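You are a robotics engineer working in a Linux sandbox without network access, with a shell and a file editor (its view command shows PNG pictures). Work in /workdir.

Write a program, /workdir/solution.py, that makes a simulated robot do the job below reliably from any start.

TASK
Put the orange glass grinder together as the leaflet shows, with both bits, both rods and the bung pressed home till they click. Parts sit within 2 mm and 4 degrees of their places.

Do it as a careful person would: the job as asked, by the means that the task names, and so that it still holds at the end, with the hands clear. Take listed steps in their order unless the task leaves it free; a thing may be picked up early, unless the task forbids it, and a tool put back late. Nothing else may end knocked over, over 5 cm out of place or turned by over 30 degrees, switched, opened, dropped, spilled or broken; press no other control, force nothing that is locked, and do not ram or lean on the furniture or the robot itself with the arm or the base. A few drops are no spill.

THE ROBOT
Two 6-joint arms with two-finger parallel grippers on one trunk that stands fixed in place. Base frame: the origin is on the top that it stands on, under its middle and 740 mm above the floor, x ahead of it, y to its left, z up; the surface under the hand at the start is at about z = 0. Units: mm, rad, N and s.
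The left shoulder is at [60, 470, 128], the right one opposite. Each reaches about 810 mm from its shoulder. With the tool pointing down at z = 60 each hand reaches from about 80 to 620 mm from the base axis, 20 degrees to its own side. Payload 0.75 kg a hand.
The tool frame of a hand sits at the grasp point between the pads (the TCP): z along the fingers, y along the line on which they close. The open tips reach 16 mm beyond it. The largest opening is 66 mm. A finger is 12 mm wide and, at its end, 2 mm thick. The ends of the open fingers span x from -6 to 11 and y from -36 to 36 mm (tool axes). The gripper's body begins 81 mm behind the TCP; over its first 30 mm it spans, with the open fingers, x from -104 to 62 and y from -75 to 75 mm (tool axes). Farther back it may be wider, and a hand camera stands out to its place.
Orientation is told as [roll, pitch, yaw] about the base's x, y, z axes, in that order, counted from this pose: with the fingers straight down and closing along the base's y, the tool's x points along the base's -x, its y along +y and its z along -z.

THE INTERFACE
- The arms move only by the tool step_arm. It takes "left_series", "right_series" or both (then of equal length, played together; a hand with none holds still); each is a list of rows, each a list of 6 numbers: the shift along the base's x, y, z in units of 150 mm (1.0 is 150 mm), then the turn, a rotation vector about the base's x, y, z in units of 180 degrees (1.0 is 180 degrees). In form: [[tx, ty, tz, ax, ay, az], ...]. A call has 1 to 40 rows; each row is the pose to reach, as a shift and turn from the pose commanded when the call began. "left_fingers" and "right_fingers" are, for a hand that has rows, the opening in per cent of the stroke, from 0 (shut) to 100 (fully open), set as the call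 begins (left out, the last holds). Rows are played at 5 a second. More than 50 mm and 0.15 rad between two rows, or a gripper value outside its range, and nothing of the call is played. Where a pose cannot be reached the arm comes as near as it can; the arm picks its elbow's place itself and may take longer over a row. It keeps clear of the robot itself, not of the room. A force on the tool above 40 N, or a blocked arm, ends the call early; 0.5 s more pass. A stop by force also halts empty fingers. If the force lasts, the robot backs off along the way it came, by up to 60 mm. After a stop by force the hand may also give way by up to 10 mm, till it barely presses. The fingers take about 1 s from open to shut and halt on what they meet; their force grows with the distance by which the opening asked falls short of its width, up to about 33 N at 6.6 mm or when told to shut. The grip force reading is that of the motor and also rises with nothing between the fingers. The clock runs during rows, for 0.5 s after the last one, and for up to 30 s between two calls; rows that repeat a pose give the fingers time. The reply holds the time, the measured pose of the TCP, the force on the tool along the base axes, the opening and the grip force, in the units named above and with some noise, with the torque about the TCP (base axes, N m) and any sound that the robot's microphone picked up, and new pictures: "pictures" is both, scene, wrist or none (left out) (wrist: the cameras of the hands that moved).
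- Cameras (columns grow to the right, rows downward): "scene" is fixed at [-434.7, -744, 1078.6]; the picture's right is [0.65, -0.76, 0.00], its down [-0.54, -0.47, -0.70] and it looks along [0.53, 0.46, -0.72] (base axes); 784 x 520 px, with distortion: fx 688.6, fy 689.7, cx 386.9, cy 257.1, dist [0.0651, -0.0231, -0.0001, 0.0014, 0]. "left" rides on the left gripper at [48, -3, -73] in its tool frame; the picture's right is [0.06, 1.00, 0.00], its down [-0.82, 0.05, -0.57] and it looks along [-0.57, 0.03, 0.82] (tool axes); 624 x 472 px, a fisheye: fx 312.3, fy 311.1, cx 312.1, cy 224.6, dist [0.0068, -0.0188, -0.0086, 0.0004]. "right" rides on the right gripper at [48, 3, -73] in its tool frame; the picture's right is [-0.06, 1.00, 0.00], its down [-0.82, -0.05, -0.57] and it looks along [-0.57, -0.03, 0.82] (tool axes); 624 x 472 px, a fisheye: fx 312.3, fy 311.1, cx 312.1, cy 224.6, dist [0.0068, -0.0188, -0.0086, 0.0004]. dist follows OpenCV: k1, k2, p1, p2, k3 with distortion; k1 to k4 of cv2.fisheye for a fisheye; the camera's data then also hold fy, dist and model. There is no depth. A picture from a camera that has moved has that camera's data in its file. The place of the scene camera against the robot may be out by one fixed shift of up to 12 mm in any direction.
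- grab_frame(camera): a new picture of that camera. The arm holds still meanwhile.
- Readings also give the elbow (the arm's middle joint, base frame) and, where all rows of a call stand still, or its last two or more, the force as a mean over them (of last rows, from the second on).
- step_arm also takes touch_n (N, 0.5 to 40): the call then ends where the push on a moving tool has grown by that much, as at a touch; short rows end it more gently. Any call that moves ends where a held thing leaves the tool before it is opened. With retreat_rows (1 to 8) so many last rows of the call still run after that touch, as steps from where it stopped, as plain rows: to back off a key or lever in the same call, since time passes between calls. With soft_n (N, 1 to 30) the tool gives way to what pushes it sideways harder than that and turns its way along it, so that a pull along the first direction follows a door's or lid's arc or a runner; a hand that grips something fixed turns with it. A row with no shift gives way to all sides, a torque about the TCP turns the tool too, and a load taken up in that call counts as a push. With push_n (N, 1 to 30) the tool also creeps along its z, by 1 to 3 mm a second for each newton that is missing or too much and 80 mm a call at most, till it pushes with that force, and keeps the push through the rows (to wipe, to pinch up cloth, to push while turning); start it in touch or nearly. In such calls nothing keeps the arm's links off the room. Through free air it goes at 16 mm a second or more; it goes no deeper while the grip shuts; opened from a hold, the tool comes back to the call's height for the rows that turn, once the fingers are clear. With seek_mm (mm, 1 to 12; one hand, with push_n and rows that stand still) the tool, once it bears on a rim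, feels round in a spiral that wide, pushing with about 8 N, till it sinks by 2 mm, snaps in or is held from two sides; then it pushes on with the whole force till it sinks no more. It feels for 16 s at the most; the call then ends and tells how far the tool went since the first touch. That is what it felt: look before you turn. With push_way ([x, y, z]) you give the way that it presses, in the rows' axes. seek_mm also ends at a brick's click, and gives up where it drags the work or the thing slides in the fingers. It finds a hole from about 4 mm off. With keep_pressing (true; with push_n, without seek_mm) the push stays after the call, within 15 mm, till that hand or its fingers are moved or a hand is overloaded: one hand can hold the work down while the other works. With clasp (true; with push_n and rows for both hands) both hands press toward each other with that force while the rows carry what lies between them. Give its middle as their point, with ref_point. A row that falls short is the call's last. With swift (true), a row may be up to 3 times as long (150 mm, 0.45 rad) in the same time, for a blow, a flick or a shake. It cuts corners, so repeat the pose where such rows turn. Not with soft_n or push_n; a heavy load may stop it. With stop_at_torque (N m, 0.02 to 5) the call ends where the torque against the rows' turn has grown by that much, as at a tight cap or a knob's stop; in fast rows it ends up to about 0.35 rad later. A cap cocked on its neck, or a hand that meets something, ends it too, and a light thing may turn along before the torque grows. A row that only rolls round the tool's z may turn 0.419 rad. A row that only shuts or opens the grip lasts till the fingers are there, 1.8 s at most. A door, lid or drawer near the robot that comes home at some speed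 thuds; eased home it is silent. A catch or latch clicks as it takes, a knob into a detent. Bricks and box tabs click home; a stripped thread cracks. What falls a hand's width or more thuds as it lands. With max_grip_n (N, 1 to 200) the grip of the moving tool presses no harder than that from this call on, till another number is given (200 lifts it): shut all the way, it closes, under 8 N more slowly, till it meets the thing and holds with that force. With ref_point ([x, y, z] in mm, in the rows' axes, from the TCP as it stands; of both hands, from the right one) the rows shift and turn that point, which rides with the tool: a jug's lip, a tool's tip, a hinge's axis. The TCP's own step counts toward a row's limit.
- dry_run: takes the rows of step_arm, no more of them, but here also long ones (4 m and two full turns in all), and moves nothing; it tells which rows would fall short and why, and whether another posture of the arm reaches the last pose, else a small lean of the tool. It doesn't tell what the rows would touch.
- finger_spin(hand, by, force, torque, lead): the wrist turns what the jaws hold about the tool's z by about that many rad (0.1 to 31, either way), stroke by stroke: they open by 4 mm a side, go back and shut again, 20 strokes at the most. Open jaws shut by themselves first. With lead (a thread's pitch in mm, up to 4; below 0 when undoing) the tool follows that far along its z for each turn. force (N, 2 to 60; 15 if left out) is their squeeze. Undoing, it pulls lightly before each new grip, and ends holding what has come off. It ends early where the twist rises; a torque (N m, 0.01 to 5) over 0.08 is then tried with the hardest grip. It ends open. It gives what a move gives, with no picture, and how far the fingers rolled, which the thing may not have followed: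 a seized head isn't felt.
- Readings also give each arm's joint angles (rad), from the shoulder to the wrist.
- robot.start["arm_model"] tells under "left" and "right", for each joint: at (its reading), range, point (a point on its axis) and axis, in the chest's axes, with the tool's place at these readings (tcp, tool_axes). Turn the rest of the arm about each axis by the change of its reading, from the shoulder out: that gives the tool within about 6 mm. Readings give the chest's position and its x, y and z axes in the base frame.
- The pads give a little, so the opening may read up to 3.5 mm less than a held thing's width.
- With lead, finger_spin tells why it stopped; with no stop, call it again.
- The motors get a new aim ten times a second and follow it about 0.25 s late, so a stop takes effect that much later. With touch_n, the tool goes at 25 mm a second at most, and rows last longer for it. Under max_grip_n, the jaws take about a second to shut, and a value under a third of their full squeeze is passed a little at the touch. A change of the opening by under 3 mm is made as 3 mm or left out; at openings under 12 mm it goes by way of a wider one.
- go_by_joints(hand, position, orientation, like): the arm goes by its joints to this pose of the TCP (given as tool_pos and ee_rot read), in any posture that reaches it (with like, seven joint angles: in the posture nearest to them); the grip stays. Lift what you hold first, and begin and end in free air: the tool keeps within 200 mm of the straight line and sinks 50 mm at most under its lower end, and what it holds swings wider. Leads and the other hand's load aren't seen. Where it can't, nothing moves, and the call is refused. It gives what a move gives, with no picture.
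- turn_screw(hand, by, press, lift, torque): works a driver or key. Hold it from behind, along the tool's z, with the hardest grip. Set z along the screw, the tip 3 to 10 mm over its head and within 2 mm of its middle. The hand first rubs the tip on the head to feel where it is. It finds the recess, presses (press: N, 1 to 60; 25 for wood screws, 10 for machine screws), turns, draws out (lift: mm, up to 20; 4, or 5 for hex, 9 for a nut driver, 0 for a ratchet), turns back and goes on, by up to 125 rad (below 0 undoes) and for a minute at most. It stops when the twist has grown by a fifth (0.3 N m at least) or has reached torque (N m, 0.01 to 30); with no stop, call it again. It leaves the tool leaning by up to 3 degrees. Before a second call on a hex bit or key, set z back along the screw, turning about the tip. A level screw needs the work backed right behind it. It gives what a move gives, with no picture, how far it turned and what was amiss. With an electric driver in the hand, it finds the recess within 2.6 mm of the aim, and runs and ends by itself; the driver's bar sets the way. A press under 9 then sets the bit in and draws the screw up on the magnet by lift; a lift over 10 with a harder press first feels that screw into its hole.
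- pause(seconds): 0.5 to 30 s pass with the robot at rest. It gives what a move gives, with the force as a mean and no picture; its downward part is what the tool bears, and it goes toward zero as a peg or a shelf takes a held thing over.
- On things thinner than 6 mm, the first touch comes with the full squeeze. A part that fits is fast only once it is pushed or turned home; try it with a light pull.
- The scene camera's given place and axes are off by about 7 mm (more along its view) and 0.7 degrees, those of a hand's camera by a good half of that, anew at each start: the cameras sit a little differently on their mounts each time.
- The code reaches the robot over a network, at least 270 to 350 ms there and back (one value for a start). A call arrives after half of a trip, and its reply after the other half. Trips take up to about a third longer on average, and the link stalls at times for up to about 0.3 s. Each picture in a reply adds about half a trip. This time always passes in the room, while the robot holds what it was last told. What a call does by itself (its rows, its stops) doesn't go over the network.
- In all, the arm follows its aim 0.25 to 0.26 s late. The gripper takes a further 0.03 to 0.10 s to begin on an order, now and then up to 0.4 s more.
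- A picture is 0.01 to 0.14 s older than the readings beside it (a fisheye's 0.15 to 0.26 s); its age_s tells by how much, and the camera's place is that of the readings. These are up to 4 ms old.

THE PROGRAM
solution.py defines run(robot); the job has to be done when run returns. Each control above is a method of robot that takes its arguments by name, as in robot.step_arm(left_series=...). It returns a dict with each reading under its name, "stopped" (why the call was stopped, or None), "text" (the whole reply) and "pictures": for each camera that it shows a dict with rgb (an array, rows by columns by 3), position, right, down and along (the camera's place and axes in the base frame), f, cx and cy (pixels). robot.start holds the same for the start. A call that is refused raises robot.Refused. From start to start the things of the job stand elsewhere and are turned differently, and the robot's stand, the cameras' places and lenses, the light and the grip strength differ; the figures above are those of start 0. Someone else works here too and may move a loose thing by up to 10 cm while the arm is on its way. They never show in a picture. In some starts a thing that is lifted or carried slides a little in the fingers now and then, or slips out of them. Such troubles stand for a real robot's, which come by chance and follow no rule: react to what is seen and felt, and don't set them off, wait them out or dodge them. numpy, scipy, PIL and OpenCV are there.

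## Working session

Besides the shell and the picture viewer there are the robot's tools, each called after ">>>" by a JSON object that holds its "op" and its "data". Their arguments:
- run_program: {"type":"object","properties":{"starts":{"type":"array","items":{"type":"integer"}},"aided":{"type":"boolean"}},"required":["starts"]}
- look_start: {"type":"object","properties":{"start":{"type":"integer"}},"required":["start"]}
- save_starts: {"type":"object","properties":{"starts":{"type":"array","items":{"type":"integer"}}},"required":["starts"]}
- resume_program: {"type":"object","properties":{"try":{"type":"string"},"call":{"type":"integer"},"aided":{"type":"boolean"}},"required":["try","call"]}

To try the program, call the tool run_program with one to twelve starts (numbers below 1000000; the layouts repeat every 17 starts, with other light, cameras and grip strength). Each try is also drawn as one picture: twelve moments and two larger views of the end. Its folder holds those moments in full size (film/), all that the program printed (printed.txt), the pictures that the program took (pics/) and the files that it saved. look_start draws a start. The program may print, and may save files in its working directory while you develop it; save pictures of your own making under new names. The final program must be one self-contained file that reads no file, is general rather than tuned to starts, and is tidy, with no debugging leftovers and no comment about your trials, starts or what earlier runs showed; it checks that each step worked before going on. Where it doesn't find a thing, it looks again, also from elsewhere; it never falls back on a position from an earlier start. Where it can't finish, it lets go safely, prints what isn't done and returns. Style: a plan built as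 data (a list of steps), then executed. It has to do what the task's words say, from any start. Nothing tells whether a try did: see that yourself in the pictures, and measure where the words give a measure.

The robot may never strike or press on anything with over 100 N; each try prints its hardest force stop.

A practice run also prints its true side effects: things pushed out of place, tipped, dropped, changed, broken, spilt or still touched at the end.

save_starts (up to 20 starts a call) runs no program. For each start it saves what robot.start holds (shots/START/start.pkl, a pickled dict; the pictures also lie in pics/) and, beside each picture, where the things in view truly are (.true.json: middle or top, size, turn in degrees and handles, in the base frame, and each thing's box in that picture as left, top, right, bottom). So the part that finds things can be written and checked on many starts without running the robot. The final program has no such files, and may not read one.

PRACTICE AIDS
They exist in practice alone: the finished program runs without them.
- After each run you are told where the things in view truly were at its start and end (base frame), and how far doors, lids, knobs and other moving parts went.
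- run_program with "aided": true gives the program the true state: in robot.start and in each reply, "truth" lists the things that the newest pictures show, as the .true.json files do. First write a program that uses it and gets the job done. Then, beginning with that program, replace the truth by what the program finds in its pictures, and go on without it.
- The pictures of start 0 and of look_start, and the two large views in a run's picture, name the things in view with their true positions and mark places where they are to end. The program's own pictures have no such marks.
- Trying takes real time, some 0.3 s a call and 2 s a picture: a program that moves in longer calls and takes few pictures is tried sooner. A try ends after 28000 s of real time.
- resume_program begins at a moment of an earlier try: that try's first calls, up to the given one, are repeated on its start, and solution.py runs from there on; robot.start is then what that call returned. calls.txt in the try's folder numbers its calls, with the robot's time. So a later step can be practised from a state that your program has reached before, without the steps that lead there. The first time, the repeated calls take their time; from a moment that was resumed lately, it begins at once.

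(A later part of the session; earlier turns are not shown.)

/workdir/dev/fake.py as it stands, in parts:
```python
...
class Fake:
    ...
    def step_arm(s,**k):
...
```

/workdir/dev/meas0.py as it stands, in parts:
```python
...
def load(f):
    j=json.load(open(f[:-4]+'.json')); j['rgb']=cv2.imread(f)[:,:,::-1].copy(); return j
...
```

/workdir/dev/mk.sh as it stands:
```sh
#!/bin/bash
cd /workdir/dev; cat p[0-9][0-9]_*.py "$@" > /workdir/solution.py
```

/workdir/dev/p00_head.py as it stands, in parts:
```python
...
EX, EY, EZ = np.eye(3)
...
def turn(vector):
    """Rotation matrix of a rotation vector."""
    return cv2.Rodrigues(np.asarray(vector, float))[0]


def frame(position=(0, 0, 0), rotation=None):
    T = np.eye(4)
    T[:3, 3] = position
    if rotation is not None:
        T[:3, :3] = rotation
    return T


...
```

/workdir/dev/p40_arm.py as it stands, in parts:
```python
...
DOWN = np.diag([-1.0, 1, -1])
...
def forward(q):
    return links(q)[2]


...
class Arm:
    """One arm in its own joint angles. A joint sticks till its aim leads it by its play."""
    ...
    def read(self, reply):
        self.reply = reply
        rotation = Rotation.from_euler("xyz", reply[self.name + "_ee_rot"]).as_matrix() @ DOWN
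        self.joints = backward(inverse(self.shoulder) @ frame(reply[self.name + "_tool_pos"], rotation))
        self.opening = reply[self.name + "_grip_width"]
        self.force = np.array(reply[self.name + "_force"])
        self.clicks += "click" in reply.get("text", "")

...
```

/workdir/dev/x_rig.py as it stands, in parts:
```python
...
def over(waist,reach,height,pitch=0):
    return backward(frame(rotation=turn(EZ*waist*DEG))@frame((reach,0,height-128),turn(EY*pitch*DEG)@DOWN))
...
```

>>> {"op": "run_program", "data": {"starts": [0,2], "aided": true}}

```text
start 0: the program ran to its end; ended at 366 s after 274 calls; force stops 0; side effects: none; picture: runs/011_start0/film.png
truly, at the start (base frame, mm): grinder motor base middle [259.0, -94.0, 63.0], turned -96.0 degrees; grinder water pan middle [176.0, 179.0, 13.0], turned 2.0 degrees; grinder work grid middle [166.0, -284.0, 12.0], turned 79.0 degrees; wick sponge middle [285.0, -490.0, 23.0], turned 141.0 degrees; splash shield middle [429.0, 251.0, 69.0], turned -90.0 degrees; large grinding bit middle [225.0, -410.0, 11.0], turned 141.0 degrees; small grinding bit middle [273.0, -271.0, 15.0], turned -64.0 degrees; filler bung middle [366.0, -235.0, 10.0], turned -137.0 degrees; shield rod middle [430.0, 131.0, 42.0], turned -90.0 degrees; shield rod middle [430.0, 81.0, 42.0], turned -90.0 degrees; grinder leaflet middle [548.0, -292.0, 133.0], turned -95.0 degrees; draining stand middle [429.0, 171.0, 16.0], turned -90.0 degrees
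truly, at the end (base frame, mm): grinder motor base middle [259.0, -94.0, 63.0], turned -96.0 degrees; grinder water pan middle [176.0, 179.0, 13.0], turned 2.0 degrees; grinder work grid middle [166.0, -284.0, 12.0], turned 79.0 degrees; wick sponge middle [285.0, -490.0, 23.0], turned 141.0 degrees; splash shield middle [429.0, 251.0, 69.0], turned -90.0 degrees; large grinding bit middle [225.0, -410.0, 11.0], turned 141.0 degrees; small grinding bit middle [273.0, -271.0, 15.0], turned -64.0 degrees; filler bung middle [366.0, -235.0, 10.0], turned -137.0 degrees; shield rod middle [430.0, 131.0, 42.0], turned -90.0 degrees; shield rod middle [430.0, 81.0, 42.0], turned -90.0 degrees; draining stand middle [429.0, 171.0, 16.0], turned -90.0 degrees; grinder leaflet middle [548.0, -292.0, 133.0], turned -95.0 degrees
clock: 1.6
left_tool_pos: [369.3, 99.8, 168.4]
left_ee_rot: [0.0, 0.052, -0.867]
left_force: [10.2, -13.3, 3.8]
left_moment: [0.21, 0.11, 0.02]
left_grip_width: 66.1
left_finger_force: 0.0
left_joint angles: [0.874, 0.487, 0.0, 1.075, 0.0, 1.634, 0.005]
left_elbow: [184.1, 322.1, 364.8]
right_tool_pos: [388.3, -287.7, 250.0]
right_ee_rot: [-0.002, 0.009, 0.002]
right_force: [-4.2, -1.6, -2.8]
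right_moment: [0.05, -0.26, -0.04]
right_grip_width: 66.1
right_finger_force: 0.0
right_joint angles: [0.506, 0.063, 0.0, 1.421, 0.003, 1.667, 0.503]
right_elbow: [128.9, -431.9, 423.9]
chest position: [0.2, -0.1, 128.1]
chest axes: [[1.0, 0.0, 0.0], [0.0, 1.0, 0.0], [0.0, 0.0, 1.0]]

start 2: the program ran to its end; ended at 362 s after 274 calls; force stops 0; side effects: none; picture: runs/011_start2/film.png
truly, at the start (base frame, mm): grinder motor base middle [194.0, -37.0, 63.0], turned -91.0 degrees; grinder water pan middle [144.0, 277.0, 13.0], turned -91.0 degrees; grinder work grid middle [139.0, -283.0, 12.0], turned -20.0 degrees; wick sponge middle [283.0, -161.0, 23.0], turned -172.0 degrees; splash shield middle [343.0, 319.0, 69.0], turned -84.0 degrees; large grinding bit middle [381.0, -130.0, 11.0], turned -25.0 degrees; small grinding bit middle [313.0, -421.0, 15.0], turned 36.0 degrees; filler bung middle [99.0, 83.0, 10.0], turned 7.0 degrees; shield rod middle [356.0, 200.0, 42.0], turned -84.0 degrees; shield rod middle [361.0, 150.0, 42.0], turned -84.0 degrees; draining stand middle [352.0, 240.0, 16.0], turned -84.0 degrees; grinder leaflet middle [550.0, -119.0, 133.0], turned -93.0 degrees
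truly, at the end (base frame, mm): grinder motor base middle [194.0, -37.0, 63.0], turned -91.0 degrees; grinder water pan middle [144.0, 277.0, 13.0], turned -91.0 degrees; grinder work grid middle [139.0, -283.0, 12.0], turned -20.0 degrees; wick sponge middle [283.0, -161.0, 23.0], turned -172.0 degrees; splash shield middle [343.0, 319.0, 69.0], turned -84.0 degrees; large grinding bit middle [381.0, -130.0, 11.0], turned -25.0 degrees; small grinding bit middle [313.0, -421.0, 15.0], turned 36.0 degrees; filler bung middle [99.0, 83.0, 10.0], turned 7.0 degrees; shield rod middle [356.0, 200.0, 42.0], turned -84.0 degrees; shield rod middle [361.0, 150.0, 42.0], turned -84.0 degrees; draining stand middle [352.0, 240.0, 16.0], turned -84.0 degrees; grinder leaflet middle [550.0, -119.0, 133.0], turned -93.0 degrees
clock: 2.5
left_tool_pos: [346.4, 303.5, 180.9]
left_ee_rot: [-0.002, -0.312, -0.52]
left_force: [7.3, -5.0, 2.1]
left_moment: [0.2, 0.19, 0.04]
left_grip_width: 66.1
left_finger_force: 0.1
left_joint angles: [0.527, -0.274, 0.0, 2.053, 0.0, 1.052, 0.005]
left_elbow: [39.9, 482.0, 432.9]
right_tool_pos: [304.9, -179.2, 250.2]
right_ee_rot: [-0.005, 0.009, 0.002]
right_force: [-2.1, -1.8, -1.7]
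right_moment: [0.05, 0.01, 0.03]
right_grip_width: 66.1
right_finger_force: 0.1
right_joint angles: [0.869, 0.08, 0.0, 1.4, 0.003, 1.672, 0.866]
right_elbow: [113.9, -406.0, 421.9]
chest position: [-0.0, -0.1, 127.9]
chest axes: [[1.0, 0.0, 0.0], [0.0, 1.0, 0.0], [0.0, 0.0, 1.0]]
```

```bash
cd /workdir/dev && export OMP_NUM_THREADS=1 && cat > id1.py <<'EOF'
from core import *
import sys
np.set_printoptions(linewidth=220,formatter={'float':lambda v:f'{v:6.1f}'})
for run in sys.argv[1:]:
    q,log=pickle.load(open(f'/workdir/runs/{run}/id.pkl','rb'))
    print(run,q.round(2).tolist(),(log[0][2]-q)*1e3)
    for j in range(6):
        L=[e for e in log if e[0]==f'stair{j}']
        print(j,'aim',' '.join(f'{(e[1][-1]-q)[j]*1e3:5.1f}' for e in L))
        print(j,'q  ',' '.join(f'{(e[2]-q)[j]*1e3:5.1f}' for e in L))
        print(j,'rng',np.ptp([e[2] for e in L],axis=0)*1e3)
    if run==sys.argv[1]:
      for e in log:
        if e[0].startswith('step') or e[0]=='again': print(f'{e[0]:8s}',(e[1][-1]-q)*1e3,(e[2]-q)*1e3,e[4],f'{e[6]:.1f}')
EOF
python id1.py 011_start0 011_start2
```

```text
011_start0 [-0.87, 0.43, -0.48, 0.0, 1.62, -0.0] [  -1.8   44.7    1.7   -0.3    0.6   -5.5]
0 aim   1.2   2.4   3.6   4.8   6.0   7.2   8.4   9.6  10.8   9.6   8.4   7.2   6.0   4.8   3.6   2.4   1.2   0.0  -1.2  -2.4  -3.6  -4.8  -6.0  -7.2  -8.4  -9.6 -10.8  -9.6  -8.4  -7.2  -6.0  -4.8  -3.6  -2.4  -1.2   0.0
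0 q    -1.7  -0.4   1.1   2.6   2.7   4.3   4.5   6.4   8.8   9.1   9.0   8.8   8.9   6.8   5.3   3.3   3.1   1.0   0.7   0.5   0.4  -2.2  -4.9  -5.1  -5.4  -7.3  -7.5  -7.6  -7.9  -8.2  -8.2  -6.7  -6.6  -6.5  -4.7  -4.4
0 rng [  17.3   17.6   10.8    0.3    8.7    7.1]
1 aim   4.0   8.0  12.0  16.0  20.0  24.0  28.0  32.0  36.0  32.0  28.0  24.0  20.0  16.0  12.0   8.0   4.0   0.0  -4.0  -8.0 -12.0 -16.0 -20.0 -24.0 -28.0 -32.0 -36.0 -32.0 -28.0 -24.0 -20.0 -16.0 -12.0  -8.0  -4.0   0.0
1 q    26.8  26.6  27.1  27.6  26.7  28.0  36.6  37.2  37.7  38.6  39.2  39.8  40.0  40.1  38.9  38.8  39.0  39.0  37.5  37.7  36.4  35.6  24.8  23.9  18.2  16.8  12.0  10.9   8.2   7.2   8.1   6.6   7.7   6.3   6.8   7.5
1 rng [   2.6   33.8   14.5    0.1   15.5    2.5]
2 aim   3.0   6.0   9.0  12.0  15.0  18.0  21.0  24.0  27.0  24.0  21.0  18.0  15.0  12.0   9.0   6.0   3.0   0.0  -3.0  -6.0  -9.0 -12.0 -15.0 -18.0 -21.0 -24.0 -27.0 -24.0 -21.0 -18.0 -15.0 -12.0  -9.0  -6.0  -3.0   0.0
2 q     9.2  10.0  15.5  17.5  17.0  16.2  25.4  32.4  33.7  34.6  34.0  28.5  27.6  26.4  26.4  19.6   9.7  10.3   9.3   5.3   2.4   1.6   0.6  -0.6  -4.4 -13.2 -17.5 -19.2 -17.3 -16.1 -14.9 -13.7  -9.8  -8.6  -7.5  -1.2
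2 rng [   1.5    8.1   53.8    0.1   11.4    2.5]
3 aim   1.5   3.0   4.5   6.0   7.5   9.0  10.5  12.0  13.5  12.0  10.5   9.0   7.5   6.0   4.5   3.0   1.5   0.0  -1.5  -3.0  -4.5  -6.0  -7.5  -9.0 -10.5 -12.0 -13.5 -12.0 -10.5  -9.0  -7.5  -6.0  -4.5  -3.0  -1.5   0.0
3 q     0.0   0.0   0.0   0.0   7.0   7.1   7.0   7.0  14.1  14.1  14.0  14.0   9.0   7.0   7.0   7.0   7.0   7.0   2.0   2.0   2.0  -5.9  -6.0  -6.0 -10.9 -10.9 -10.9 -10.9 -10.9 -10.9 -10.9 -10.9 -10.9  -3.0  -3.9  -3.9
3 rng [   3.0    3.0   12.5   25.0    9.2    3.4]
4 aim   1.5   3.0   4.5   6.0   7.5   9.0  10.5  12.0  13.5  12.0  10.5   9.0   7.5   6.0   4.5   3.0   1.5   0.0  -1.5  -3.0  -4.5  -6.0  -7.5  -9.0 -10.5 -12.0 -13.5 -12.0 -10.5  -9.0  -7.5  -6.0  -4.5  -3.0  -1.5   0.0
4 q    -3.5  -3.5   0.7   0.7   1.4   1.7   7.2   6.7   6.7   6.5   9.3   8.6   9.8  10.0  10.7  10.4  11.4  -1.4   1.0   0.6   1.1  -1.0  -0.3  -0.1   0.0  -2.4  -9.8 -10.3  -7.6  -6.8  -7.1  -6.8  -8.2  -1.8  -2.4  -1.9
4 rng [   1.1    3.8   12.3    1.1   21.7    1.9]
5 aim   1.5   3.0   4.5   6.0   7.5   9.0  10.5  12.0  13.5  12.0  10.5   9.0   7.5   6.0   4.5   3.0   1.5   0.0  -1.5  -3.0  -4.5  -6.0  -7.5  -9.0 -10.5 -12.0 -13.5 -12.0 -10.5  -9.0  -7.5  -6.0  -4.5  -3.0  -1.5   0.0
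5 q     1.8   3.4   3.4   3.4   8.3   7.9   8.0   7.9   7.9   7.7   9.1   9.2   9.4   9.5   9.7   4.5   2.6   2.6   2.7   0.9   1.4  -5.6  -5.9  -5.8  -5.8  -5.8 -12.3 -12.3 -12.3 -12.3 -12.3  -8.5  -8.5  -6.3  -6.3  -6.3
5 rng [   1.4    2.4   14.5    1.3   14.1   22.0]
step1_0  [   0.0   22.0  -12.0    0.0    6.0    0.0] [   0.3   23.4   -0.8   -2.9    3.4    2.5] [  -7.5    8.7   -2.7] 281.9
again    [   0.0   22.0  -12.0    0.0    6.0    0.0] [   0.2   24.3   -1.2   -2.9    2.9    2.3] [  -7.3    8.7   -3.1] 282.9
step1_0  [   0.0  -22.0  -14.0    0.0    7.0    0.0] [   0.9   26.4  -10.2   -2.9   15.8    2.1] [  -0.3   -0.4   -5.4] 284.0
again    [   0.0  -22.0  -14.0    0.0    7.0    0.0] [   1.5   24.5   -9.9   -3.9   15.3    2.5] [   0.4    0.1   -5.0] 285.0
step1_0  [   0.0   23.0  -14.0    0.0    7.0    0.0] [   1.2   24.2  -10.5   -3.9    7.3    3.3] [   1.9   -0.9    4.1] 286.1
again    [   0.0   23.0  -14.0    0.0    7.0    0.0] [   0.8   25.8  -11.5   -3.0    8.6    1.9] [  -2.0    1.1    2.0] 287.2
step1_0  [   0.0  -23.0   12.0    0.0   -6.0    0.0] [   1.4   21.6   16.3   -3.9   -3.9    2.5] [  10.7  -13.3    4.4] 288.4
again    [   0.0  -23.0   12.0    0.0   -6.0    0.0] [   1.4   16.8   25.3   -3.9  -12.1    3.6] [  10.9  -12.7    3.5] 289.5
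step1_0  [   0.0   24.0   13.0    0.0   -7.0    0.0] [   3.3   27.2   25.3   -2.9  -12.5    3.6] [  -4.7    6.3   -2.2] 290.6
again    [   0.0   24.0   13.0    0.0   -7.0    0.0] [   3.6   29.4   23.5   -2.8  -10.9    3.9] [  -6.3    7.0   -1.9] 291.6
step1_0  [   0.0  -24.0  -13.0    0.0    7.0    0.0] [   4.6   29.1   -9.2   -3.9   10.2    4.7] [  -0.7    0.2   -5.7] 292.7
again    [   0.0  -24.0  -13.0    0.0    7.0    0.0] [   4.2   27.1  -10.7   -2.9    9.7    4.4] [  -0.4   -1.1   -5.4] 293.8
step1_0  [   0.0    0.0    0.0    0.0    0.0    0.0] [   4.2   27.5  -12.5   -2.9    9.0    4.3] [   6.0   -6.9    4.5] 294.9
again    [   0.0    0.0    0.0    0.0    0.0    0.0] [   4.2   26.9  -10.8   -2.9    7.9    4.3] [   6.1   -6.1    3.9] 296.0
step1_2  [   0.0   22.0  -12.0    0.0    6.0    0.0] [   3.7   26.5   -7.3   -2.9    4.7    3.9] [  -3.7    4.6    0.1] 297.5
again    [   0.0   22.0  -12.0    0.0    6.0    0.0] [   3.6   28.5   -9.8   -2.9    7.3    3.7] [  -3.7    4.1   -0.2] 298.5
step1_2  [   0.0  -22.0  -14.0    0.0    7.0    0.0] [   3.8   27.8   -9.9   -2.9   10.1    3.9] [   0.1   -1.5   -5.2] 300.0
again    [   0.0  -22.0  -14.0    0.0    7.0    0.0] [   4.0   27.1  -11.1   -2.9   10.0    3.1] [   2.1   -2.0   -4.8] 301.2
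step1_2  [   0.0   23.0  -14.0    0.0    7.0    0.0] [   3.5   26.7   -7.4   -3.9    4.8    3.7] [   2.0   -1.7    4.4] 302.7
again    [   0.0   23.0  -14.0    0.0    7.0    0.0] [   3.3   28.0   -8.2   -2.9    6.2    3.4] [   1.8   -2.2    3.9] 303.8
step1_2  [   0.0  -23.0   12.0    0.0   -6.0    0.0] [   4.0   12.1   26.6   -3.9   -8.7    4.2] [  10.8  -13.0    3.9] 305.3
again    [   0.0  -23.0   12.0    0.0   -6.0    0.0] [   4.0   11.5   27.2   -3.9   -8.7    4.2] [   9.9  -10.7    3.5] 306.4
step1_2  [   0.0   24.0   13.0    0.0   -7.0    0.0] [   3.6   19.1   27.7   -3.9   -7.9    3.8] [  -1.7    1.9    2.3] 307.9
again    [   0.0   24.0   13.0    0.0   -7.0    0.0] [   3.6   19.1   28.7   -3.9   -8.9    3.8] [  -1.6    2.0    1.2] 309.0
step1_2  [   0.0  -24.0  -13.0    0.0    7.0    0.0] [   1.2   12.1   14.4   -3.0   -1.6    0.4] [   0.8    1.2   -6.7] 310.5
again    [   0.0  -24.0  -13.0    0.0    7.0    0.0] [   1.3   10.8   14.2   -3.0   -2.0    0.5] [   1.1   -0.6   -5.6] 311.6
step1_2  [   0.0    0.0    0.0    0.0    0.0    0.0] [   1.1   10.9   12.7   -4.0   -4.6    2.3] [   2.4   -2.9    2.0] 313.1
again    [   0.0    0.0    0.0    0.0    0.0    0.0] [   1.0   10.6   13.5   -4.0   -5.1    2.1] [   2.7   -0.6    2.4] 314.2
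step1_8  [   0.0   22.0  -12.0    0.0    6.0    0.0] [   0.1   20.2   11.5   -3.0   -3.7    1.3] [  -7.5    8.6   -2.9] 316.9
again    [   0.0   22.0  -12.0    0.0    6.0    0.0] [  -0.2   20.8   10.5   -3.0   -3.3    1.0] [  -6.4    7.3   -3.2] 317.9
step1_8  [   0.0  -22.0  -14.0    0.0    7.0    0.0] [   0.5   18.2   -3.0   -4.0    5.9    1.6] [   3.4   -3.5   -1.6] 320.6
again    [   0.0  -22.0  -14.0    0.0    7.0    0.0] [   0.5   18.2   -4.5   -4.0    7.3    1.6] [   2.5   -2.4   -2.8] 321.7
step1_8  [   0.0   23.0  -14.0    0.0    7.0    0.0] [  -0.6   21.3   -4.2   -2.0    3.8    0.6] [   0.3   -0.1    3.0] 324.4
again    [   0.0   23.0  -14.0    0.0    7.0    0.0] [  -0.8   21.0   -2.3   -2.0    2.3    0.4] [  -0.4    0.3    2.7] 325.4
step1_8  [   0.0  -23.0   12.0    0.0   -6.0    0.0] [   0.5   20.2    7.7   -4.0    0.1    1.6] [   8.2   -9.7    2.7] 328.2
again    [   0.0  -23.0   12.0    0.0   -6.0    0.0] [   0.5   19.7    8.3   -4.0    0.0    1.6] [   8.1   -9.0    2.0] 329.3
step1_8  [   0.0   24.0   13.0    0.0   -7.0    0.0] [  -0.8   26.9   17.7   -1.9   -8.6    1.5] [  -1.0    2.3    1.3] 332.0
again    [   0.0   24.0   13.0    0.0   -7.0    0.0] [  -1.2   29.4   14.4   -1.0   -4.8    0.1] [  -1.4    1.6    2.0] 333.1
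step1_8  [   0.0  -24.0  -13.0    0.0    7.0    0.0] [  -0.6   19.2    3.2   -4.0   -1.5    0.5] [   0.0   -0.5   -5.6] 335.8
again    [   0.0  -24.0  -13.0    0.0    7.0    0.0] [  -0.6   19.3    1.5   -4.0    0.3    0.5] [   1.6   -0.3   -4.7] 336.8
step1_8  [   0.0    0.0    0.0    0.0    0.0    0.0] [  -2.0   18.4    1.2   -1.0    2.4    1.3] [  -2.5    3.8   -2.8] 339.5
again    [   0.0    0.0    0.0    0.0    0.0    0.0] [  -1.8   19.0   -0.7   -1.0    4.7   -0.5] [  -2.7    2.5   -1.4] 340.6
step6_2  [   0.0   22.0  -12.0    0.0    6.0    0.0] [  -1.6   22.4   -1.5   -1.0    2.1   -0.4] [  -1.0    1.0    2.1] 343.1
again    [   0.0   22.0  -12.0    0.0    6.0    0.0] [  -1.8   22.1   -0.3   -1.0    1.3   -0.5] [  -1.3    0.7    2.6] 344.2
step6_2  [   0.0  -22.0  -14.0    0.0    7.0    0.0] [  -0.2   21.4   -3.2   -3.0    6.8    1.0] [  -1.8    0.6   -5.4] 346.6
again    [   0.0  -22.0  -14.0    0.0    7.0    0.0] [  -0.1   21.1   -5.1   -3.0    9.0    1.1] [   1.0   -0.6   -5.2] 347.8
step6_2  [   0.0   23.0  -14.0    0.0    7.0    0.0] [  -1.6   25.8   -7.4   -1.0    6.6   -0.3] [  -2.1    2.5    0.8] 350.3
again    [   0.0   23.0  -14.0    0.0    7.0    0.0] [  -1.4   26.1   -6.8   -1.0    5.7   -0.1] [  -2.6    1.9    1.7] 351.4
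step6_2  [   0.0  -23.0   12.0    0.0   -6.0    0.0] [  -0.7   25.8    6.8   -2.0    0.4    0.5] [   9.7  -11.2    2.5] 353.9
again    [   0.0  -23.0   12.0    0.0   -6.0    0.0] [  -0.7   25.2    7.5   -2.0    0.4    0.5] [   9.5  -11.5    3.7] 355.0
step6_2  [   0.0   24.0   13.0    0.0   -7.0    0.0] [  -0.7   31.4   15.6   -1.9   -6.9    1.5] [  -5.9    6.8   -1.3] 357.4
again    [   0.0   24.0   13.0    0.0   -7.0    0.0] [  -0.7   32.0   14.6   -1.9   -6.6    1.6] [  -4.8    6.1   -2.0] 358.5
step6_2  [   0.0  -24.0  -13.0    0.0    7.0    0.0] [  -1.0   22.8   -5.1   -1.0    8.3    0.3] [   2.0   -1.8   -2.9] 361.0
again    [   0.0  -24.0  -13.0    0.0    7.0    0.0] [  -0.6   22.6   -6.5   -2.0    8.9    0.6] [   2.7   -3.0   -3.7] 362.1
step6_2  [   0.0    0.0    0.0    0.0    0.0    0.0] [  -0.8   20.3    3.2   -2.0   -2.5    0.4] [   5.5   -7.1    4.0] 364.6
again    [   0.0    0.0    0.0    0.0    0.0    0.0] [  -0.8   19.6    4.9   -2.0   -3.5    0.4] [   4.5   -6.3    4.3] 365.7
011_start2 [-0.52, -0.31, 0.49, 0.0, 1.04, -0.0] [  -3.5   27.2    0.7    4.1    7.2   -6.9]
0 aim   1.2   2.4   3.6   4.8   6.0   7.2   8.4   9.6  10.8   9.6   8.4   7.2   6.0   4.8   3.6   2.4   1.2   0.0  -1.2  -2.4  -3.6  -4.8  -6.0  -7.2  -8.4  -9.6 -10.8  -9.6  -8.4  -7.2  -6.0  -4.8  -3.6  -2.4  -1.2   0.0
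0 q    -3.4  -3.2   1.4   1.4   1.8   2.8   5.0   5.2   6.2   6.5   6.6   7.9   7.4   6.6   6.6   4.3   3.3   2.9   3.3   2.9  -2.5  -2.7  -2.6  -2.8  -3.2  -3.8  -4.0  -4.4  -4.5  -4.8  -4.5  -4.5  -4.5  -4.5  -4.1  -4.3
0 rng [  12.7   12.1    6.7    8.0   10.1   12.2]
1 aim   4.0   8.0  12.0  16.0  20.0  24.0  28.0  32.0  36.0  32.0  28.0  24.0  20.0  16.0  12.0   8.0   4.0   0.0  -4.0  -8.0 -12.0 -16.0 -20.0 -24.0 -28.0 -32.0 -36.0 -32.0 -28.0 -24.0 -20.0 -16.0 -12.0  -8.0  -4.0   0.0
1 q    14.0  13.8  13.7  18.0  18.0  23.3  24.9  29.7  31.9  33.1  33.5  33.3  33.4  32.9  32.6  32.4  32.7  26.3  25.8  16.0  15.4  14.6   5.6   5.0   3.9  -4.2  -6.2  -7.7  -7.9  -8.5  -8.6  -7.2  -7.5  -6.4  -6.5  -3.7
1 rng [   6.0   42.1    4.1    8.6   11.6   10.3]
2 aim   3.0   6.0   9.0  12.0  15.0  18.0  21.0  24.0  27.0  24.0  21.0  18.0  15.0  12.0   9.0   6.0   3.0   0.0  -3.0  -6.0  -9.0 -12.0 -15.0 -18.0 -21.0 -24.0 -27.0 -24.0 -21.0 -18.0 -15.0 -12.0  -9.0  -6.0  -3.0   0.0
2 q     6.5   9.7  11.1  14.4  17.2  19.1  21.0  27.3  28.1  27.1  27.5  27.3  27.2  23.5  20.2  18.5  14.9  13.5   6.8   4.2  -0.7  -4.6  -6.1 -12.5 -11.9 -16.8 -18.2 -19.5 -18.8 -15.5 -14.3 -13.0  -5.2   1.8   1.4   7.8
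2 rng [   7.0    8.2   47.6   12.4   10.5   16.8]
3 aim   1.5   3.0   4.5   6.0   7.5   9.0  10.5  12.0  13.5  12.0  10.5   9.0   7.5   6.0   4.5   3.0   1.5   0.0  -1.5  -3.0  -4.5  -6.0  -7.5  -9.0 -10.5 -12.0 -13.5 -12.0 -10.5  -9.0  -7.5  -6.0  -4.5  -3.0  -1.5   0.0
3 q    -7.0  -7.1   7.2   7.3   7.2   7.2   4.3   5.5   5.5   5.0   7.9   8.9   9.0   9.2   9.2   9.4   5.1   5.2   5.2  -2.8  -2.9  -2.0  -2.1  -2.2  -7.3  -7.3  -7.4  -7.4  -7.4  -7.5  -7.5  -7.9  -7.6  -6.6  -6.5   3.3
3 rng [   7.7    1.8    4.3   17.3    8.1   13.5]
4 aim   1.5   3.0   4.5   6.0   7.5   9.0  10.5  12.0  13.5  12.0  10.5   9.0   7.5   6.0   4.5   3.0   1.5   0.0  -1.5  -3.0  -4.5  -6.0  -7.5  -9.0 -10.5 -12.0 -13.5 -12.0 -10.5  -9.0  -7.5  -6.0  -4.5  -3.0  -1.5   0.0
4 q    -0.1  -0.4   2.2   2.2   7.1   7.4   6.8   6.4  11.8  12.1  12.4  12.8  13.1  11.4  12.0  12.6  12.4   3.1   2.7   2.4   2.4   2.4   2.4   1.2   1.5  -4.6  -4.6  -6.9  -7.3  -7.6  -8.3  -2.4  -2.4  -2.4  -2.1  -2.4
4 rng [   5.5    3.2    6.1    9.4   21.4    8.1]
5 aim   1.5   3.0   4.5   6.0   7.5   9.0  10.5  12.0  13.5  12.0  10.5   9.0   7.5   6.0   4.5   3.0   1.5   0.0  -1.5  -3.0  -4.5  -6.0  -7.5  -9.0 -10.5 -12.0 -13.5 -12.0 -10.5  -9.0  -7.5  -6.0  -4.5  -3.0  -1.5   0.0
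5 q     2.7   2.3   2.4   2.2   2.6   7.5   7.1   7.0   6.6   8.0   7.6   8.4   8.0   8.0  10.2   4.1   3.9  -0.1   0.9   0.9   0.5  -2.7  -2.4   0.9  -1.8  -2.7  -2.4  -2.4  -2.0  -2.0  -2.0  -1.6  -2.2  -5.7  -6.0  -6.4
5 rng [   2.8    1.6    4.0    7.5    6.6   16.7]
```

```bash
cd /workdir/dev && export OMP_NUM_THREADS=1 && cat > id2.py <<'EOF'
from core import *
import sys
np.set_printoptions(linewidth=220,formatter={'float':lambda v:f'{v:6.1f}'})
q,log=pickle.load(open(f'/workdir/runs/{sys.argv[1]}/id.pkl','rb'))
Rz=turn(-EZ*q[0]); T0=forward(q)
for e in log:
    if e[0] in sys.argv[2:]:
        j=int(e[0][-1]); T=forward(e[2]); C=forward(e[1][-1])
        print(f'{(e[1][-1]-q)[j]*1e3:6.1f}',(e[2]-q)*1e3,'rd',(e[3]-log[0][3])[[0,1,3,4,5,6]]*1e3,'err',Rz@(T-C)[:3,3],'F',Rz@e[4],Rz@e[5]*100)
EOF
python id2.py 011_start0 stair1 stair3
```

```text
   4.0 [  -3.0   26.8    3.7    0.0   -0.6    0.3] rd [   2.0  -19.0    3.0    0.0   -2.0   -5.0] err [   0.6   -1.4  -12.1] F [   2.9   -0.5    0.2] [   2.5   -4.7    1.0]
   8.0 [  -1.6   26.6    4.2    0.1   -0.7    1.8] rd [   0.0  -19.0    3.0    0.0   -2.0   -5.0] err [   0.3   -0.7  -10.2] F [   5.6   -0.4    2.5] [  -2.6   21.8    3.0]
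  12.0 [  -1.5   27.1    3.9    0.1   -1.0    1.8] rd [   0.0  -19.0    3.0    0.0   -3.0   -5.0] err [   0.2   -0.7   -8.4] F [  -2.8   -0.2   -1.6] [   0.3  -27.7   -2.0]
  16.0 [  -1.2   27.6    4.7    0.1   -2.4    2.1] rd [   0.0  -19.0    5.0    0.0   -5.0   -5.0] err [   0.2   -0.6   -7.0] F [   6.8   -1.2    4.0] [  -0.9   26.9    0.0]
  20.0 [  -1.1   26.7    7.3    0.1   -4.0    2.2] rd [   0.0  -19.0    7.0    0.0   -5.0   -5.0] err [  -0.3   -0.5   -5.4] F [  -8.5   -1.1   -1.8] [   0.0  -24.8   -2.0]
  24.0 [  -1.0   28.0    5.8    0.1   -1.8    2.4] rd [   0.0  -18.0    5.0    0.0   -3.0   -5.0] err [  -0.6   -0.5   -3.7] F [  -1.6    0.3    3.0] [   0.1   31.2    5.0]
  28.0 [  -0.6   36.6    6.9    0.1    1.5    2.7] rd [   0.0   -9.0    5.0    0.0    0.0   -5.0] err [  -1.3   -0.3   -6.1] F [ -13.9    0.1   -4.2] [   0.5  -30.5    2.0]
  32.0 [  -0.6   37.2    6.0    0.1    1.9    2.7] rd [   0.0   -9.0    5.0    0.0    0.0   -5.0] err [  -1.3   -0.3   -4.2] F [  -4.5    0.2    0.4] [   2.8    8.1    0.0]
  36.0 [  -0.6   37.7    6.4    0.1    0.9    2.7] rd [   0.0   -9.0    5.0    0.0    0.0   -5.0] err [  -1.4   -0.3   -2.7] F [  -4.4   -0.9    0.8] [   2.6    3.1    0.0]
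  32.0 [  -1.0   38.6    5.3    0.0    3.1    0.3] rd [  -1.0   -7.0    5.0    0.0    2.0   -5.0] err [  -1.4   -0.5   -4.7] F [ -10.7    0.9   -3.1] [   1.7  -27.5    0.0]
  28.0 [  -1.0   39.2    4.4    0.0    3.4    0.3] rd [  -1.0   -7.0    5.0    0.0    2.0   -5.0] err [  -1.0   -0.5   -6.6] F [ -13.0    0.1   -3.9] [   1.8  -11.9    0.0]
  24.0 [  -1.0   39.8   -0.3    0.0    7.5    0.4] rd [  -1.0   -7.0    0.0    0.0    5.0   -5.0] err [  -0.7   -0.5   -7.5] F [ -14.7    0.3   -5.3] [  -0.5  -27.0   -3.0]
  20.0 [  -1.0   40.0   -0.7    0.1    4.7    1.3] rd [  -1.0   -7.0    0.0    0.0    2.0   -6.0] err [   0.1   -0.5   -9.4] F [   0.6    0.0    1.6] [  -1.1   20.5    1.0]
  16.0 [  -1.1   40.1   -1.2    0.0    8.0    0.2] rd [  -1.0   -7.0   -2.0    0.0    5.0   -5.0] err [  -0.2   -0.5  -11.2] F [ -12.3   -0.9   -5.8] [  -2.5  -27.9   -2.0]
  12.0 [  -1.0   38.9    0.4    0.0    2.7    0.4] rd [  -1.0   -7.0   -2.0    0.0    2.0   -6.0] err [   0.7   -0.5  -13.0] F [   7.3    0.4    2.5] [  -3.4   22.4    3.0]
   8.0 [  -0.8   38.8   -0.0    0.1    5.3    1.6] rd [  -1.0   -7.0   -2.0    0.0    4.0   -6.0] err [   0.5   -0.4  -14.8] F [  -2.8   -0.1   -3.5] [  -5.7  -23.9    1.0]
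   4.0 [  -0.9   39.0    0.5    0.1    0.5    2.4] rd [  -1.0   -7.0    0.0    0.0   -2.0   -6.0] err [   1.6   -0.4  -17.0] F [  14.6   -0.3    3.4] [  -0.0   24.8    0.0]
   0.0 [  -0.9   39.0   -0.2    0.1    1.2    2.4] rd [  -1.0   -7.0    0.0    0.0   -2.0   -6.0] err [   1.9   -0.4  -18.7] F [  -1.1   -0.5   -3.7] [  -0.2  -22.0   -3.0]
  -4.0 [  -0.9   37.5    1.2    0.1    1.2    2.5] rd [  -1.0   -9.0    0.0    0.0    0.0   -6.0] err [   1.7   -0.4  -20.3] F [  13.7   -0.4    2.0] [  -2.7   23.2    0.0]
  -8.0 [  -0.8   37.7   -0.0    0.1    4.3    2.6] rd [  -1.0   -9.0    0.0    0.0    2.0   -6.0] err [   1.6   -0.4  -21.9] F [  -0.2   -0.4   -4.6] [  -3.7  -23.0   -1.0]
 -12.0 [  -0.9   36.4    0.4    0.1    3.2    2.4] rd [  -1.0   -9.0    0.0    0.0    2.0   -6.0] err [   2.0   -0.4  -23.4] F [   7.2    0.2   -0.3] [   0.2   14.2   -1.0]
 -16.0 [  -1.2   35.6    0.7    0.1    2.7    2.1] rd [  -1.0  -11.0   -2.0    0.0    2.0   -6.0] err [   2.3   -0.6  -25.0] F [   1.6   -0.6   -5.0] [  -2.1  -16.5   -5.0]
 -20.0 [  -0.8   24.8    2.7    0.0   -2.4    0.5] rd [  -1.0  -21.0    1.0    0.0   -3.0   -6.0] err [   2.7   -0.4  -22.3] F [  17.6   -1.0    4.1] [  -3.6   25.2    1.0]
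 -24.0 [  -0.7   23.9    1.7    0.0   -0.6    0.6] rd [  -1.0  -23.0    1.0    0.0   -3.0   -6.0] err [   2.8   -0.4  -23.5] F [  12.3    0.6    0.5] [  -2.7   -9.5    1.0]
 -28.0 [  -0.6   18.2    2.5    0.0   -1.7    0.7] rd [  -1.0  -28.0    3.0    0.0   -3.0   -6.0] err [   2.8   -0.3  -22.9] F [  15.0   -0.6    3.1] [  -1.0   11.3    3.0]
 -32.0 [  -0.7   16.8    3.7    0.0   -2.5    0.7] rd [  -1.0  -30.0    3.0    0.0   -3.0   -6.0] err [   3.0   -0.3  -24.5] F [  10.8   -0.2    0.0] [  -1.5  -15.7    3.0]
 -36.0 [  -0.4   12.0    3.5    0.0   -1.5    0.9] rd [  -1.0  -35.0    3.0    0.0   -3.0   -6.0] err [   2.9   -0.2  -24.0] F [  11.6    0.6    0.3] [   2.7   -6.2   -2.0]
 -32.0 [  -0.8   10.9    5.7    0.0   -2.5    2.5] rd [  -1.0  -35.0    7.0    0.0   -5.0   -6.0] err [   2.3   -0.4  -22.2] F [  16.8    0.4    3.4] [  -0.0   24.8   -3.0]
 -28.0 [  -1.3    8.2   13.3    0.0   -7.5    2.0] rd [   0.0  -37.0   12.0    0.0   -9.0   -6.0] err [   1.4   -0.6  -21.3] F [  10.7    0.4    1.5] [   0.0    7.8   -1.0]
 -24.0 [  -1.3    7.2   13.2    0.0   -4.4    2.0] rd [   0.0  -37.0   10.0    0.0   -5.0   -6.0] err [   0.4   -0.6  -18.9] F [  -6.3   -0.3   -6.2] [  -2.5  -20.1    2.0]
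 -20.0 [  -1.1    8.1   10.0    0.0   -2.2    2.2] rd [   0.0  -39.0   10.0    0.0   -5.0   -6.0] err [   0.4   -0.5  -16.5] F [   5.5   -0.0    0.8] [   2.9   15.9    2.0]
 -16.0 [  -1.1    6.6   11.8    0.0   -6.4    2.3] rd [   0.0  -39.0   10.0    0.0   -7.0   -6.0] err [   0.5   -0.5  -14.4] F [   3.9    0.6    0.0] [  -0.7   24.1    0.0]
 -12.0 [  -1.1    7.7    9.8    0.0   -3.4    2.3] rd [   0.0  -39.0   10.0    0.0   -7.0   -6.0] err [   0.1   -0.5  -12.4] F [  -4.1   -0.7   -2.9] [   0.0  -24.8    2.0]
  -8.0 [  -0.9    6.3   11.6    0.0   -5.9    2.4] rd [   0.0  -39.0    8.0    0.0   -7.0   -6.0] err [  -0.1   -0.4  -10.3] F [   1.0   -0.1    1.3] [   2.7   26.5    2.0]
  -4.0 [  -1.0    6.8   10.5    0.0   -3.3    2.4] rd [   0.0  -39.0    8.0    0.0   -3.0   -6.0] err [  -0.7   -0.5   -8.3] F [  -7.3   -0.0   -2.3] [   0.6    0.8    7.0]
   0.0 [  -0.9    7.5    9.7    0.0   -5.2    2.5] rd [  -1.0  -39.0    8.0    0.0   -7.0   -6.0] err [  -0.3   -0.4   -6.5] F [   2.1   -1.0    2.8] [   2.9   23.7    4.0]
   1.5 [  -0.4   17.0   -1.9    0.0    2.9    2.0] rd [  -1.0  -30.0    0.0    0.0    0.0   -6.0] err [   0.8   -0.5   -7.6] F [   6.5   -0.9    4.1] [  -0.7   24.1    2.0]
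   3.0 [  -0.2   15.9    2.2    0.0    0.9    2.2] rd [  -1.0  -30.0    1.0    0.0   -2.0   -6.0] err [   0.3   -0.7   -8.3] F [   3.8    0.1    1.8] [   2.6   10.9    0.0]
   4.5 [  -0.1   15.4    6.1    0.0   -0.5    2.2] rd [  -1.0  -30.0    5.0    0.0   -2.0   -6.0] err [  -0.2   -0.9   -9.2] F [   9.5   -0.5    3.9] [   2.5   27.9    0.0]
   6.0 [   0.0   15.0    7.3    0.0   -1.4    2.4] rd [  -1.0  -30.0    5.0    0.0   -2.0   -6.0] err [  -0.2   -1.2   -9.4] F [   8.0   -0.6    3.5] [   1.5   23.6    2.0]
   7.5 [  -0.2   14.1    9.6    7.0   -4.6    2.5] rd [  -1.0  -32.0    7.0   -7.0   -5.0   -6.0] err [  -0.1   -0.2   -9.6] F [   8.0   -0.2    3.9] [  -7.7   23.5    0.0]
   9.0 [  -0.2   15.1    8.9    7.1   -3.0    2.4] rd [  -1.0  -32.0    8.0   -7.0   -5.0   -6.0] err [  -0.2   -0.5   -9.9] F [   6.7    0.2    3.4] [  -5.8   25.8    0.0]
  10.5 [  -0.4   14.8    9.7    7.0   -3.5    2.3] rd [  -1.0  -32.0    8.0   -7.0   -5.0   -6.0] err [  -0.3   -0.9  -10.0] F [   1.9    0.1    1.1] [  -6.0    3.7    0.0]
  12.0 [  -0.4   14.8    9.7    7.0   -3.5    2.3] rd [  -1.0  -32.0    8.0   -7.0   -5.0   -6.0] err [  -0.3   -1.2  -10.0] F [   2.9    0.2    1.2] [  -7.8    7.8    0.0]
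  13.5 [   0.0   15.4    8.3   14.1    4.3    2.1] rd [  -1.0  -32.0    8.0  -14.0    2.0   -6.0] err [  -1.6    0.1   -9.8] F [  -3.0   -0.1   -0.5] [  -1.5    9.1   -1.0]
  12.0 [  -0.1   14.0   10.5   14.1    1.5    1.9] rd [  -1.0  -32.0    8.0  -14.0    0.0   -6.0] err [  -1.5    0.4   -9.8] F [  -0.6    0.0    0.8] [   0.2   22.0    0.0]
  10.5 [  -0.2   14.3   10.0   14.0    1.7    1.8] rd [  -1.0  -32.0    8.0  -14.0    0.0   -6.0] err [  -1.4    0.6   -9.8] F [  -0.4    0.5    1.0] [   0.2   22.0    1.0]
   9.0 [  -0.4   14.6    9.8   14.0    1.6    1.7] rd [  -1.0  -32.0    8.0  -14.0    0.0   -6.0] err [  -1.3    0.8   -9.9] F [  -0.4    0.1    0.2] [  -0.8   17.7   -1.0]
   7.5 [  -0.9   15.1    9.7    9.0    1.2    0.9] rd [  -1.0  -32.0    8.0   -9.0    0.0   -6.0] err [  -1.2   -0.1  -10.1] F [   0.2   -1.0    0.8] [  12.0   25.2    2.0]
   6.0 [  -0.2   15.4    9.2    7.0    1.4    1.5] rd [  -1.0  -32.0    8.0   -7.0    0.0   -6.0] err [  -1.1    0.1  -10.1] F [   1.1   -0.3    0.9] [   9.2   24.9   -4.0]
   4.5 [  -0.4   15.7    8.6    7.0    1.6    1.3] rd [  -1.0  -32.0    8.0   -7.0    0.0   -6.0] err [  -1.1    0.3  -10.1] F [  -0.0    0.4   -0.2] [   8.7   22.8    0.0]
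   3.0 [  -0.4   14.5   10.2    7.0   -2.7    1.2] rd [  -1.0  -30.0    8.0   -7.0   -3.0   -6.0] err [  -0.6    0.6  -10.0] F [  -0.5    0.6    1.9] [   5.2   21.7   -1.0]
   1.5 [  -0.4   14.5   10.6    7.0   -3.1    1.2] rd [  -1.0  -30.0    8.0   -7.0   -3.0   -6.0] err [  -0.6    0.9  -10.1] F [  -0.5   -0.8    0.9] [   8.9   19.9    1.0]
   0.0 [  -0.7   14.5   10.5    7.0   -3.0    1.0] rd [  -1.0  -30.0    8.0   -7.0   -3.0   -6.0] err [  -0.5    1.1  -10.1] F [   0.2    0.9    0.2] [   8.4   17.8   -4.0]
  -1.5 [  -1.0   15.7    9.9    2.0   -2.6    0.5] rd [  -1.0  -30.0    8.0   -2.0   -3.0   -6.0] err [  -0.4    0.2  -10.5] F [   0.7   -0.4    1.2] [  10.1   22.9    3.0]
  -3.0 [  -0.9   16.3    8.9    2.0   -2.3    0.5] rd [  -1.0  -30.0    8.0   -2.0   -3.0   -6.0] err [  -0.3    0.5  -10.5] F [   0.6   -1.0    1.1] [   8.4   25.6    3.0]
  -4.5 [  -0.9   15.8   10.1    2.0   -4.9    1.5] rd [  -1.0  -30.0    8.0   -2.0   -5.0   -6.0] err [  -0.0    0.9  -10.6] F [   8.2    0.3    4.5] [   9.2   24.9    0.0]
  -6.0 [  -0.2   16.2    9.2   -5.9    2.6    2.8] rd [  -1.0  -30.0    8.0    5.0    0.0   -6.0] err [  -1.3   -0.1  -10.5] F [ -11.8   -0.7   -5.6] [   8.9  -28.3    2.0]
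  -7.5 [  -0.2   15.2    9.9   -6.0    1.0    1.9] rd [  -1.0  -30.0    8.0    5.0    0.0   -6.0] err [  -1.2    0.2  -10.2] F [ -10.8   -1.2   -4.6] [  10.8  -26.0   -3.0]
  -9.0 [  -0.1   15.8    8.2   -6.0    2.0    1.9] rd [  -1.0  -30.0    7.0    5.0    0.0   -6.0] err [  -1.1    0.5  -10.0] F [  -5.5    0.4   -2.1] [   4.3   -8.8    0.0]
 -10.5 [   1.4   16.5    6.8  -10.9    2.8    2.1] rd [  -3.0  -30.0    7.0   10.0    0.0   -6.0] err [  -0.9    0.6   -9.9] F [   0.6   -0.2    1.3] [   9.8   25.7    2.0]
 -12.0 [   1.5   16.7    6.3  -10.9    2.9    2.3] rd [  -3.0  -30.0    7.0   10.0    0.0   -6.0] err [  -0.8    0.9   -9.9] F [   0.9    0.0   -0.5] [   7.9   23.4    1.0]
 -13.5 [   1.7   15.3    8.9  -10.9   -0.2    2.5] rd [  -3.0  -30.0    7.0   10.0    0.0   -6.0] err [  -0.8    1.3  -10.0] F [  -1.1    0.1    1.1] [   9.7   19.3    0.0]
 -12.0 [   1.7   15.3    8.9  -10.9   -0.2    2.5] rd [  -3.0  -30.0    7.0   10.0    0.0   -6.0] err [  -0.8    1.0  -10.0] F [  -1.8   -0.0    0.5] [   6.1   19.7    0.0]
 -10.5 [   1.9   15.6    8.5  -10.9   -0.1    2.7] rd [  -3.0  -30.0    7.0   10.0    0.0   -6.0] err [  -0.7    0.8  -10.0] F [  -1.2   -0.0   -0.1] [   6.5   15.5    0.0]
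  -9.0 [   1.9   15.6    8.5  -10.9   -0.1    2.7] rd [  -3.0  -30.0    7.0   10.0    0.0   -6.0] err [  -0.7    0.5  -10.0] F [   0.6    0.1    0.5] [  -4.5   19.5   -5.0]
  -7.5 [   1.8   16.8    6.8  -10.9   -0.6    2.6] rd [  -3.0  -30.0    7.0   10.0   -3.0   -6.0] err [  -0.2    0.2  -10.1] F [   7.8   -0.2    4.4] [  -6.3   23.6    0.0]
  -6.0 [   1.8   16.2    8.5  -10.9   -1.7    2.6] rd [  -3.0  -30.0    8.0   10.0   -3.0   -6.0] err [  -0.3   -0.1  -10.3] F [   5.2    0.1    2.7] [  -3.5   23.8    1.0]
  -4.5 [   2.1   16.2    9.2  -10.9   -2.4    2.9] rd [  -3.0  -30.0    8.0   10.0   -3.0   -6.0] err [  -0.3   -0.3  -10.5] F [   4.3   -0.1    3.4] [  -4.8   22.3    1.0]
  -3.0 [   1.5   16.9    8.1   -3.0   -1.9    0.6] rd [  -3.0  -30.0    8.0    3.0   -5.0   -6.0] err [  -0.2    0.7  -10.5] F [   0.3    1.0    1.3] [  -7.9    9.2   -2.0]
  -1.5 [   1.7   16.6    8.8   -3.9   -2.4    3.8] rd [  -3.0  -30.0    8.0    3.0   -5.0   -6.0] err [  -0.2    0.3  -10.6] F [   5.8   -0.1    3.0] [ -10.8   18.2    0.0]
   0.0 [   1.7   16.6    9.2   -3.9   -2.8    3.8] rd [  -3.0  -30.0   10.0    3.0   -5.0   -6.0] err [  -0.2    0.0  -10.7] F [   4.7   -0.3    2.5] [  -2.6   21.8   -1.0]
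```

```bash
cd /workdir/dev && cat > x_id.py <<'EOF'
import pickle
def run(robot):
    log=[]
    h='left'; arm=Arm(robot,h)
    first=robot.start['left_tool_pos'][1]
    q=over(-50,480,210) if abs(first-66.3)<0.5 else over(-30,330,210,20)
    T=arm.shoulder@forward(q)
    r=robot.go_by_joints(hand=h,position=T[:3,3].tolist(),orientation=Rotation.from_matrix(T[:3,:3]@DOWN).as_euler('xyz').tolist())
    Rz=turn(EZ*q[0]); state=dict(aim=np.zeros(6)); T0=T
    def pose(d): return frame(T0[:3,3]+Rz@d[:3],turn(Rz@d[3:]*1e-3)@T0[:3,:3])
    def send(aims,tag):
        aims=np.array(aims,float)
        start,T=pose(state['aim']),np.array([pose(d) for d in aims])
        turns=Rotation.from_matrix(T[:,:3,:3]@start[:3,:3].T).as_rotvec()
        r=robot.step_arm(left_series=np.c_[(T[:,:3,3]-start[:3,3])/150,turns/np.pi].tolist())
        arm.read(r); state['aim']=aims[-1]; M=arm.shoulder@forward(arm.joints)
        got=np.r_[Rz.T@(M-T0)[:3,3],Rz.T@Rotation.from_matrix(M[:3,:3]@T0[:3,:3].T).as_rotvec()*1e3]
        log.append((tag,aims[-1],got,np.array(r['left_joint angles']),Rz.T@arm.force,Rz.T@np.array(r['left_moment']),r['clock'],r['stopped']))
    E=np.eye(6)
    for k in range(5): send([E[0]*0]*2,'rest')
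    for k in range(16): send([state['aim']-0.6*E[2]]*2,'down')
    for k in range(5): send([state['aim']]*2,'rest')
    for tag,jig in (('plain',0*E[0]),('vjig',4*E[2]),('rjig',20*E[5])):
        for ax in (0,1):
            for s in [1]*7+[-1]*14+[1]*7:
                g=state['aim']+0.3*s*E[ax]
                send([g+jig,g,g],f'{tag}{ax}')
    pickle.dump((q,log),open('id.pkl','wb'))
EOF
./mk.sh x_id.py
cat > id3.py <<'EOF'
from core import *
import sys
np.set_printoptions(linewidth=220,formatter={'float':lambda v:f'{v:5.1f}'})
q,log=pickle.load(open(f'/workdir/runs/{sys.argv[1]}/id.pkl','rb'))
for tag in sys.argv[2:]:
    L=[e for e in log if e[0]==tag]
    if tag[-1] in '01':
        ax=int(tag[-1]); print(tag)
        for nm,v in (('aim',[e[1][ax] for e in L]),('got',[e[2][ax] for e in L]),('oth',[e[2][1-ax] for e in L]),('z  ',[e[2][2] for e in L]),('rot',[e[2][4-ax] for e in L]),('F  ',[e[4][ax] for e in L]),('M  ',[e[5][1-ax]*100 for e in L])): print(nm,np.array(v))
    else:
        for e in L: print(tag,e[1][:3],e[2],((e[3]-log[0][3])[[0,1,3,4,5,6]]*1e3),e[4],e[5]*100)
EOF
```

```text
(no output)
```

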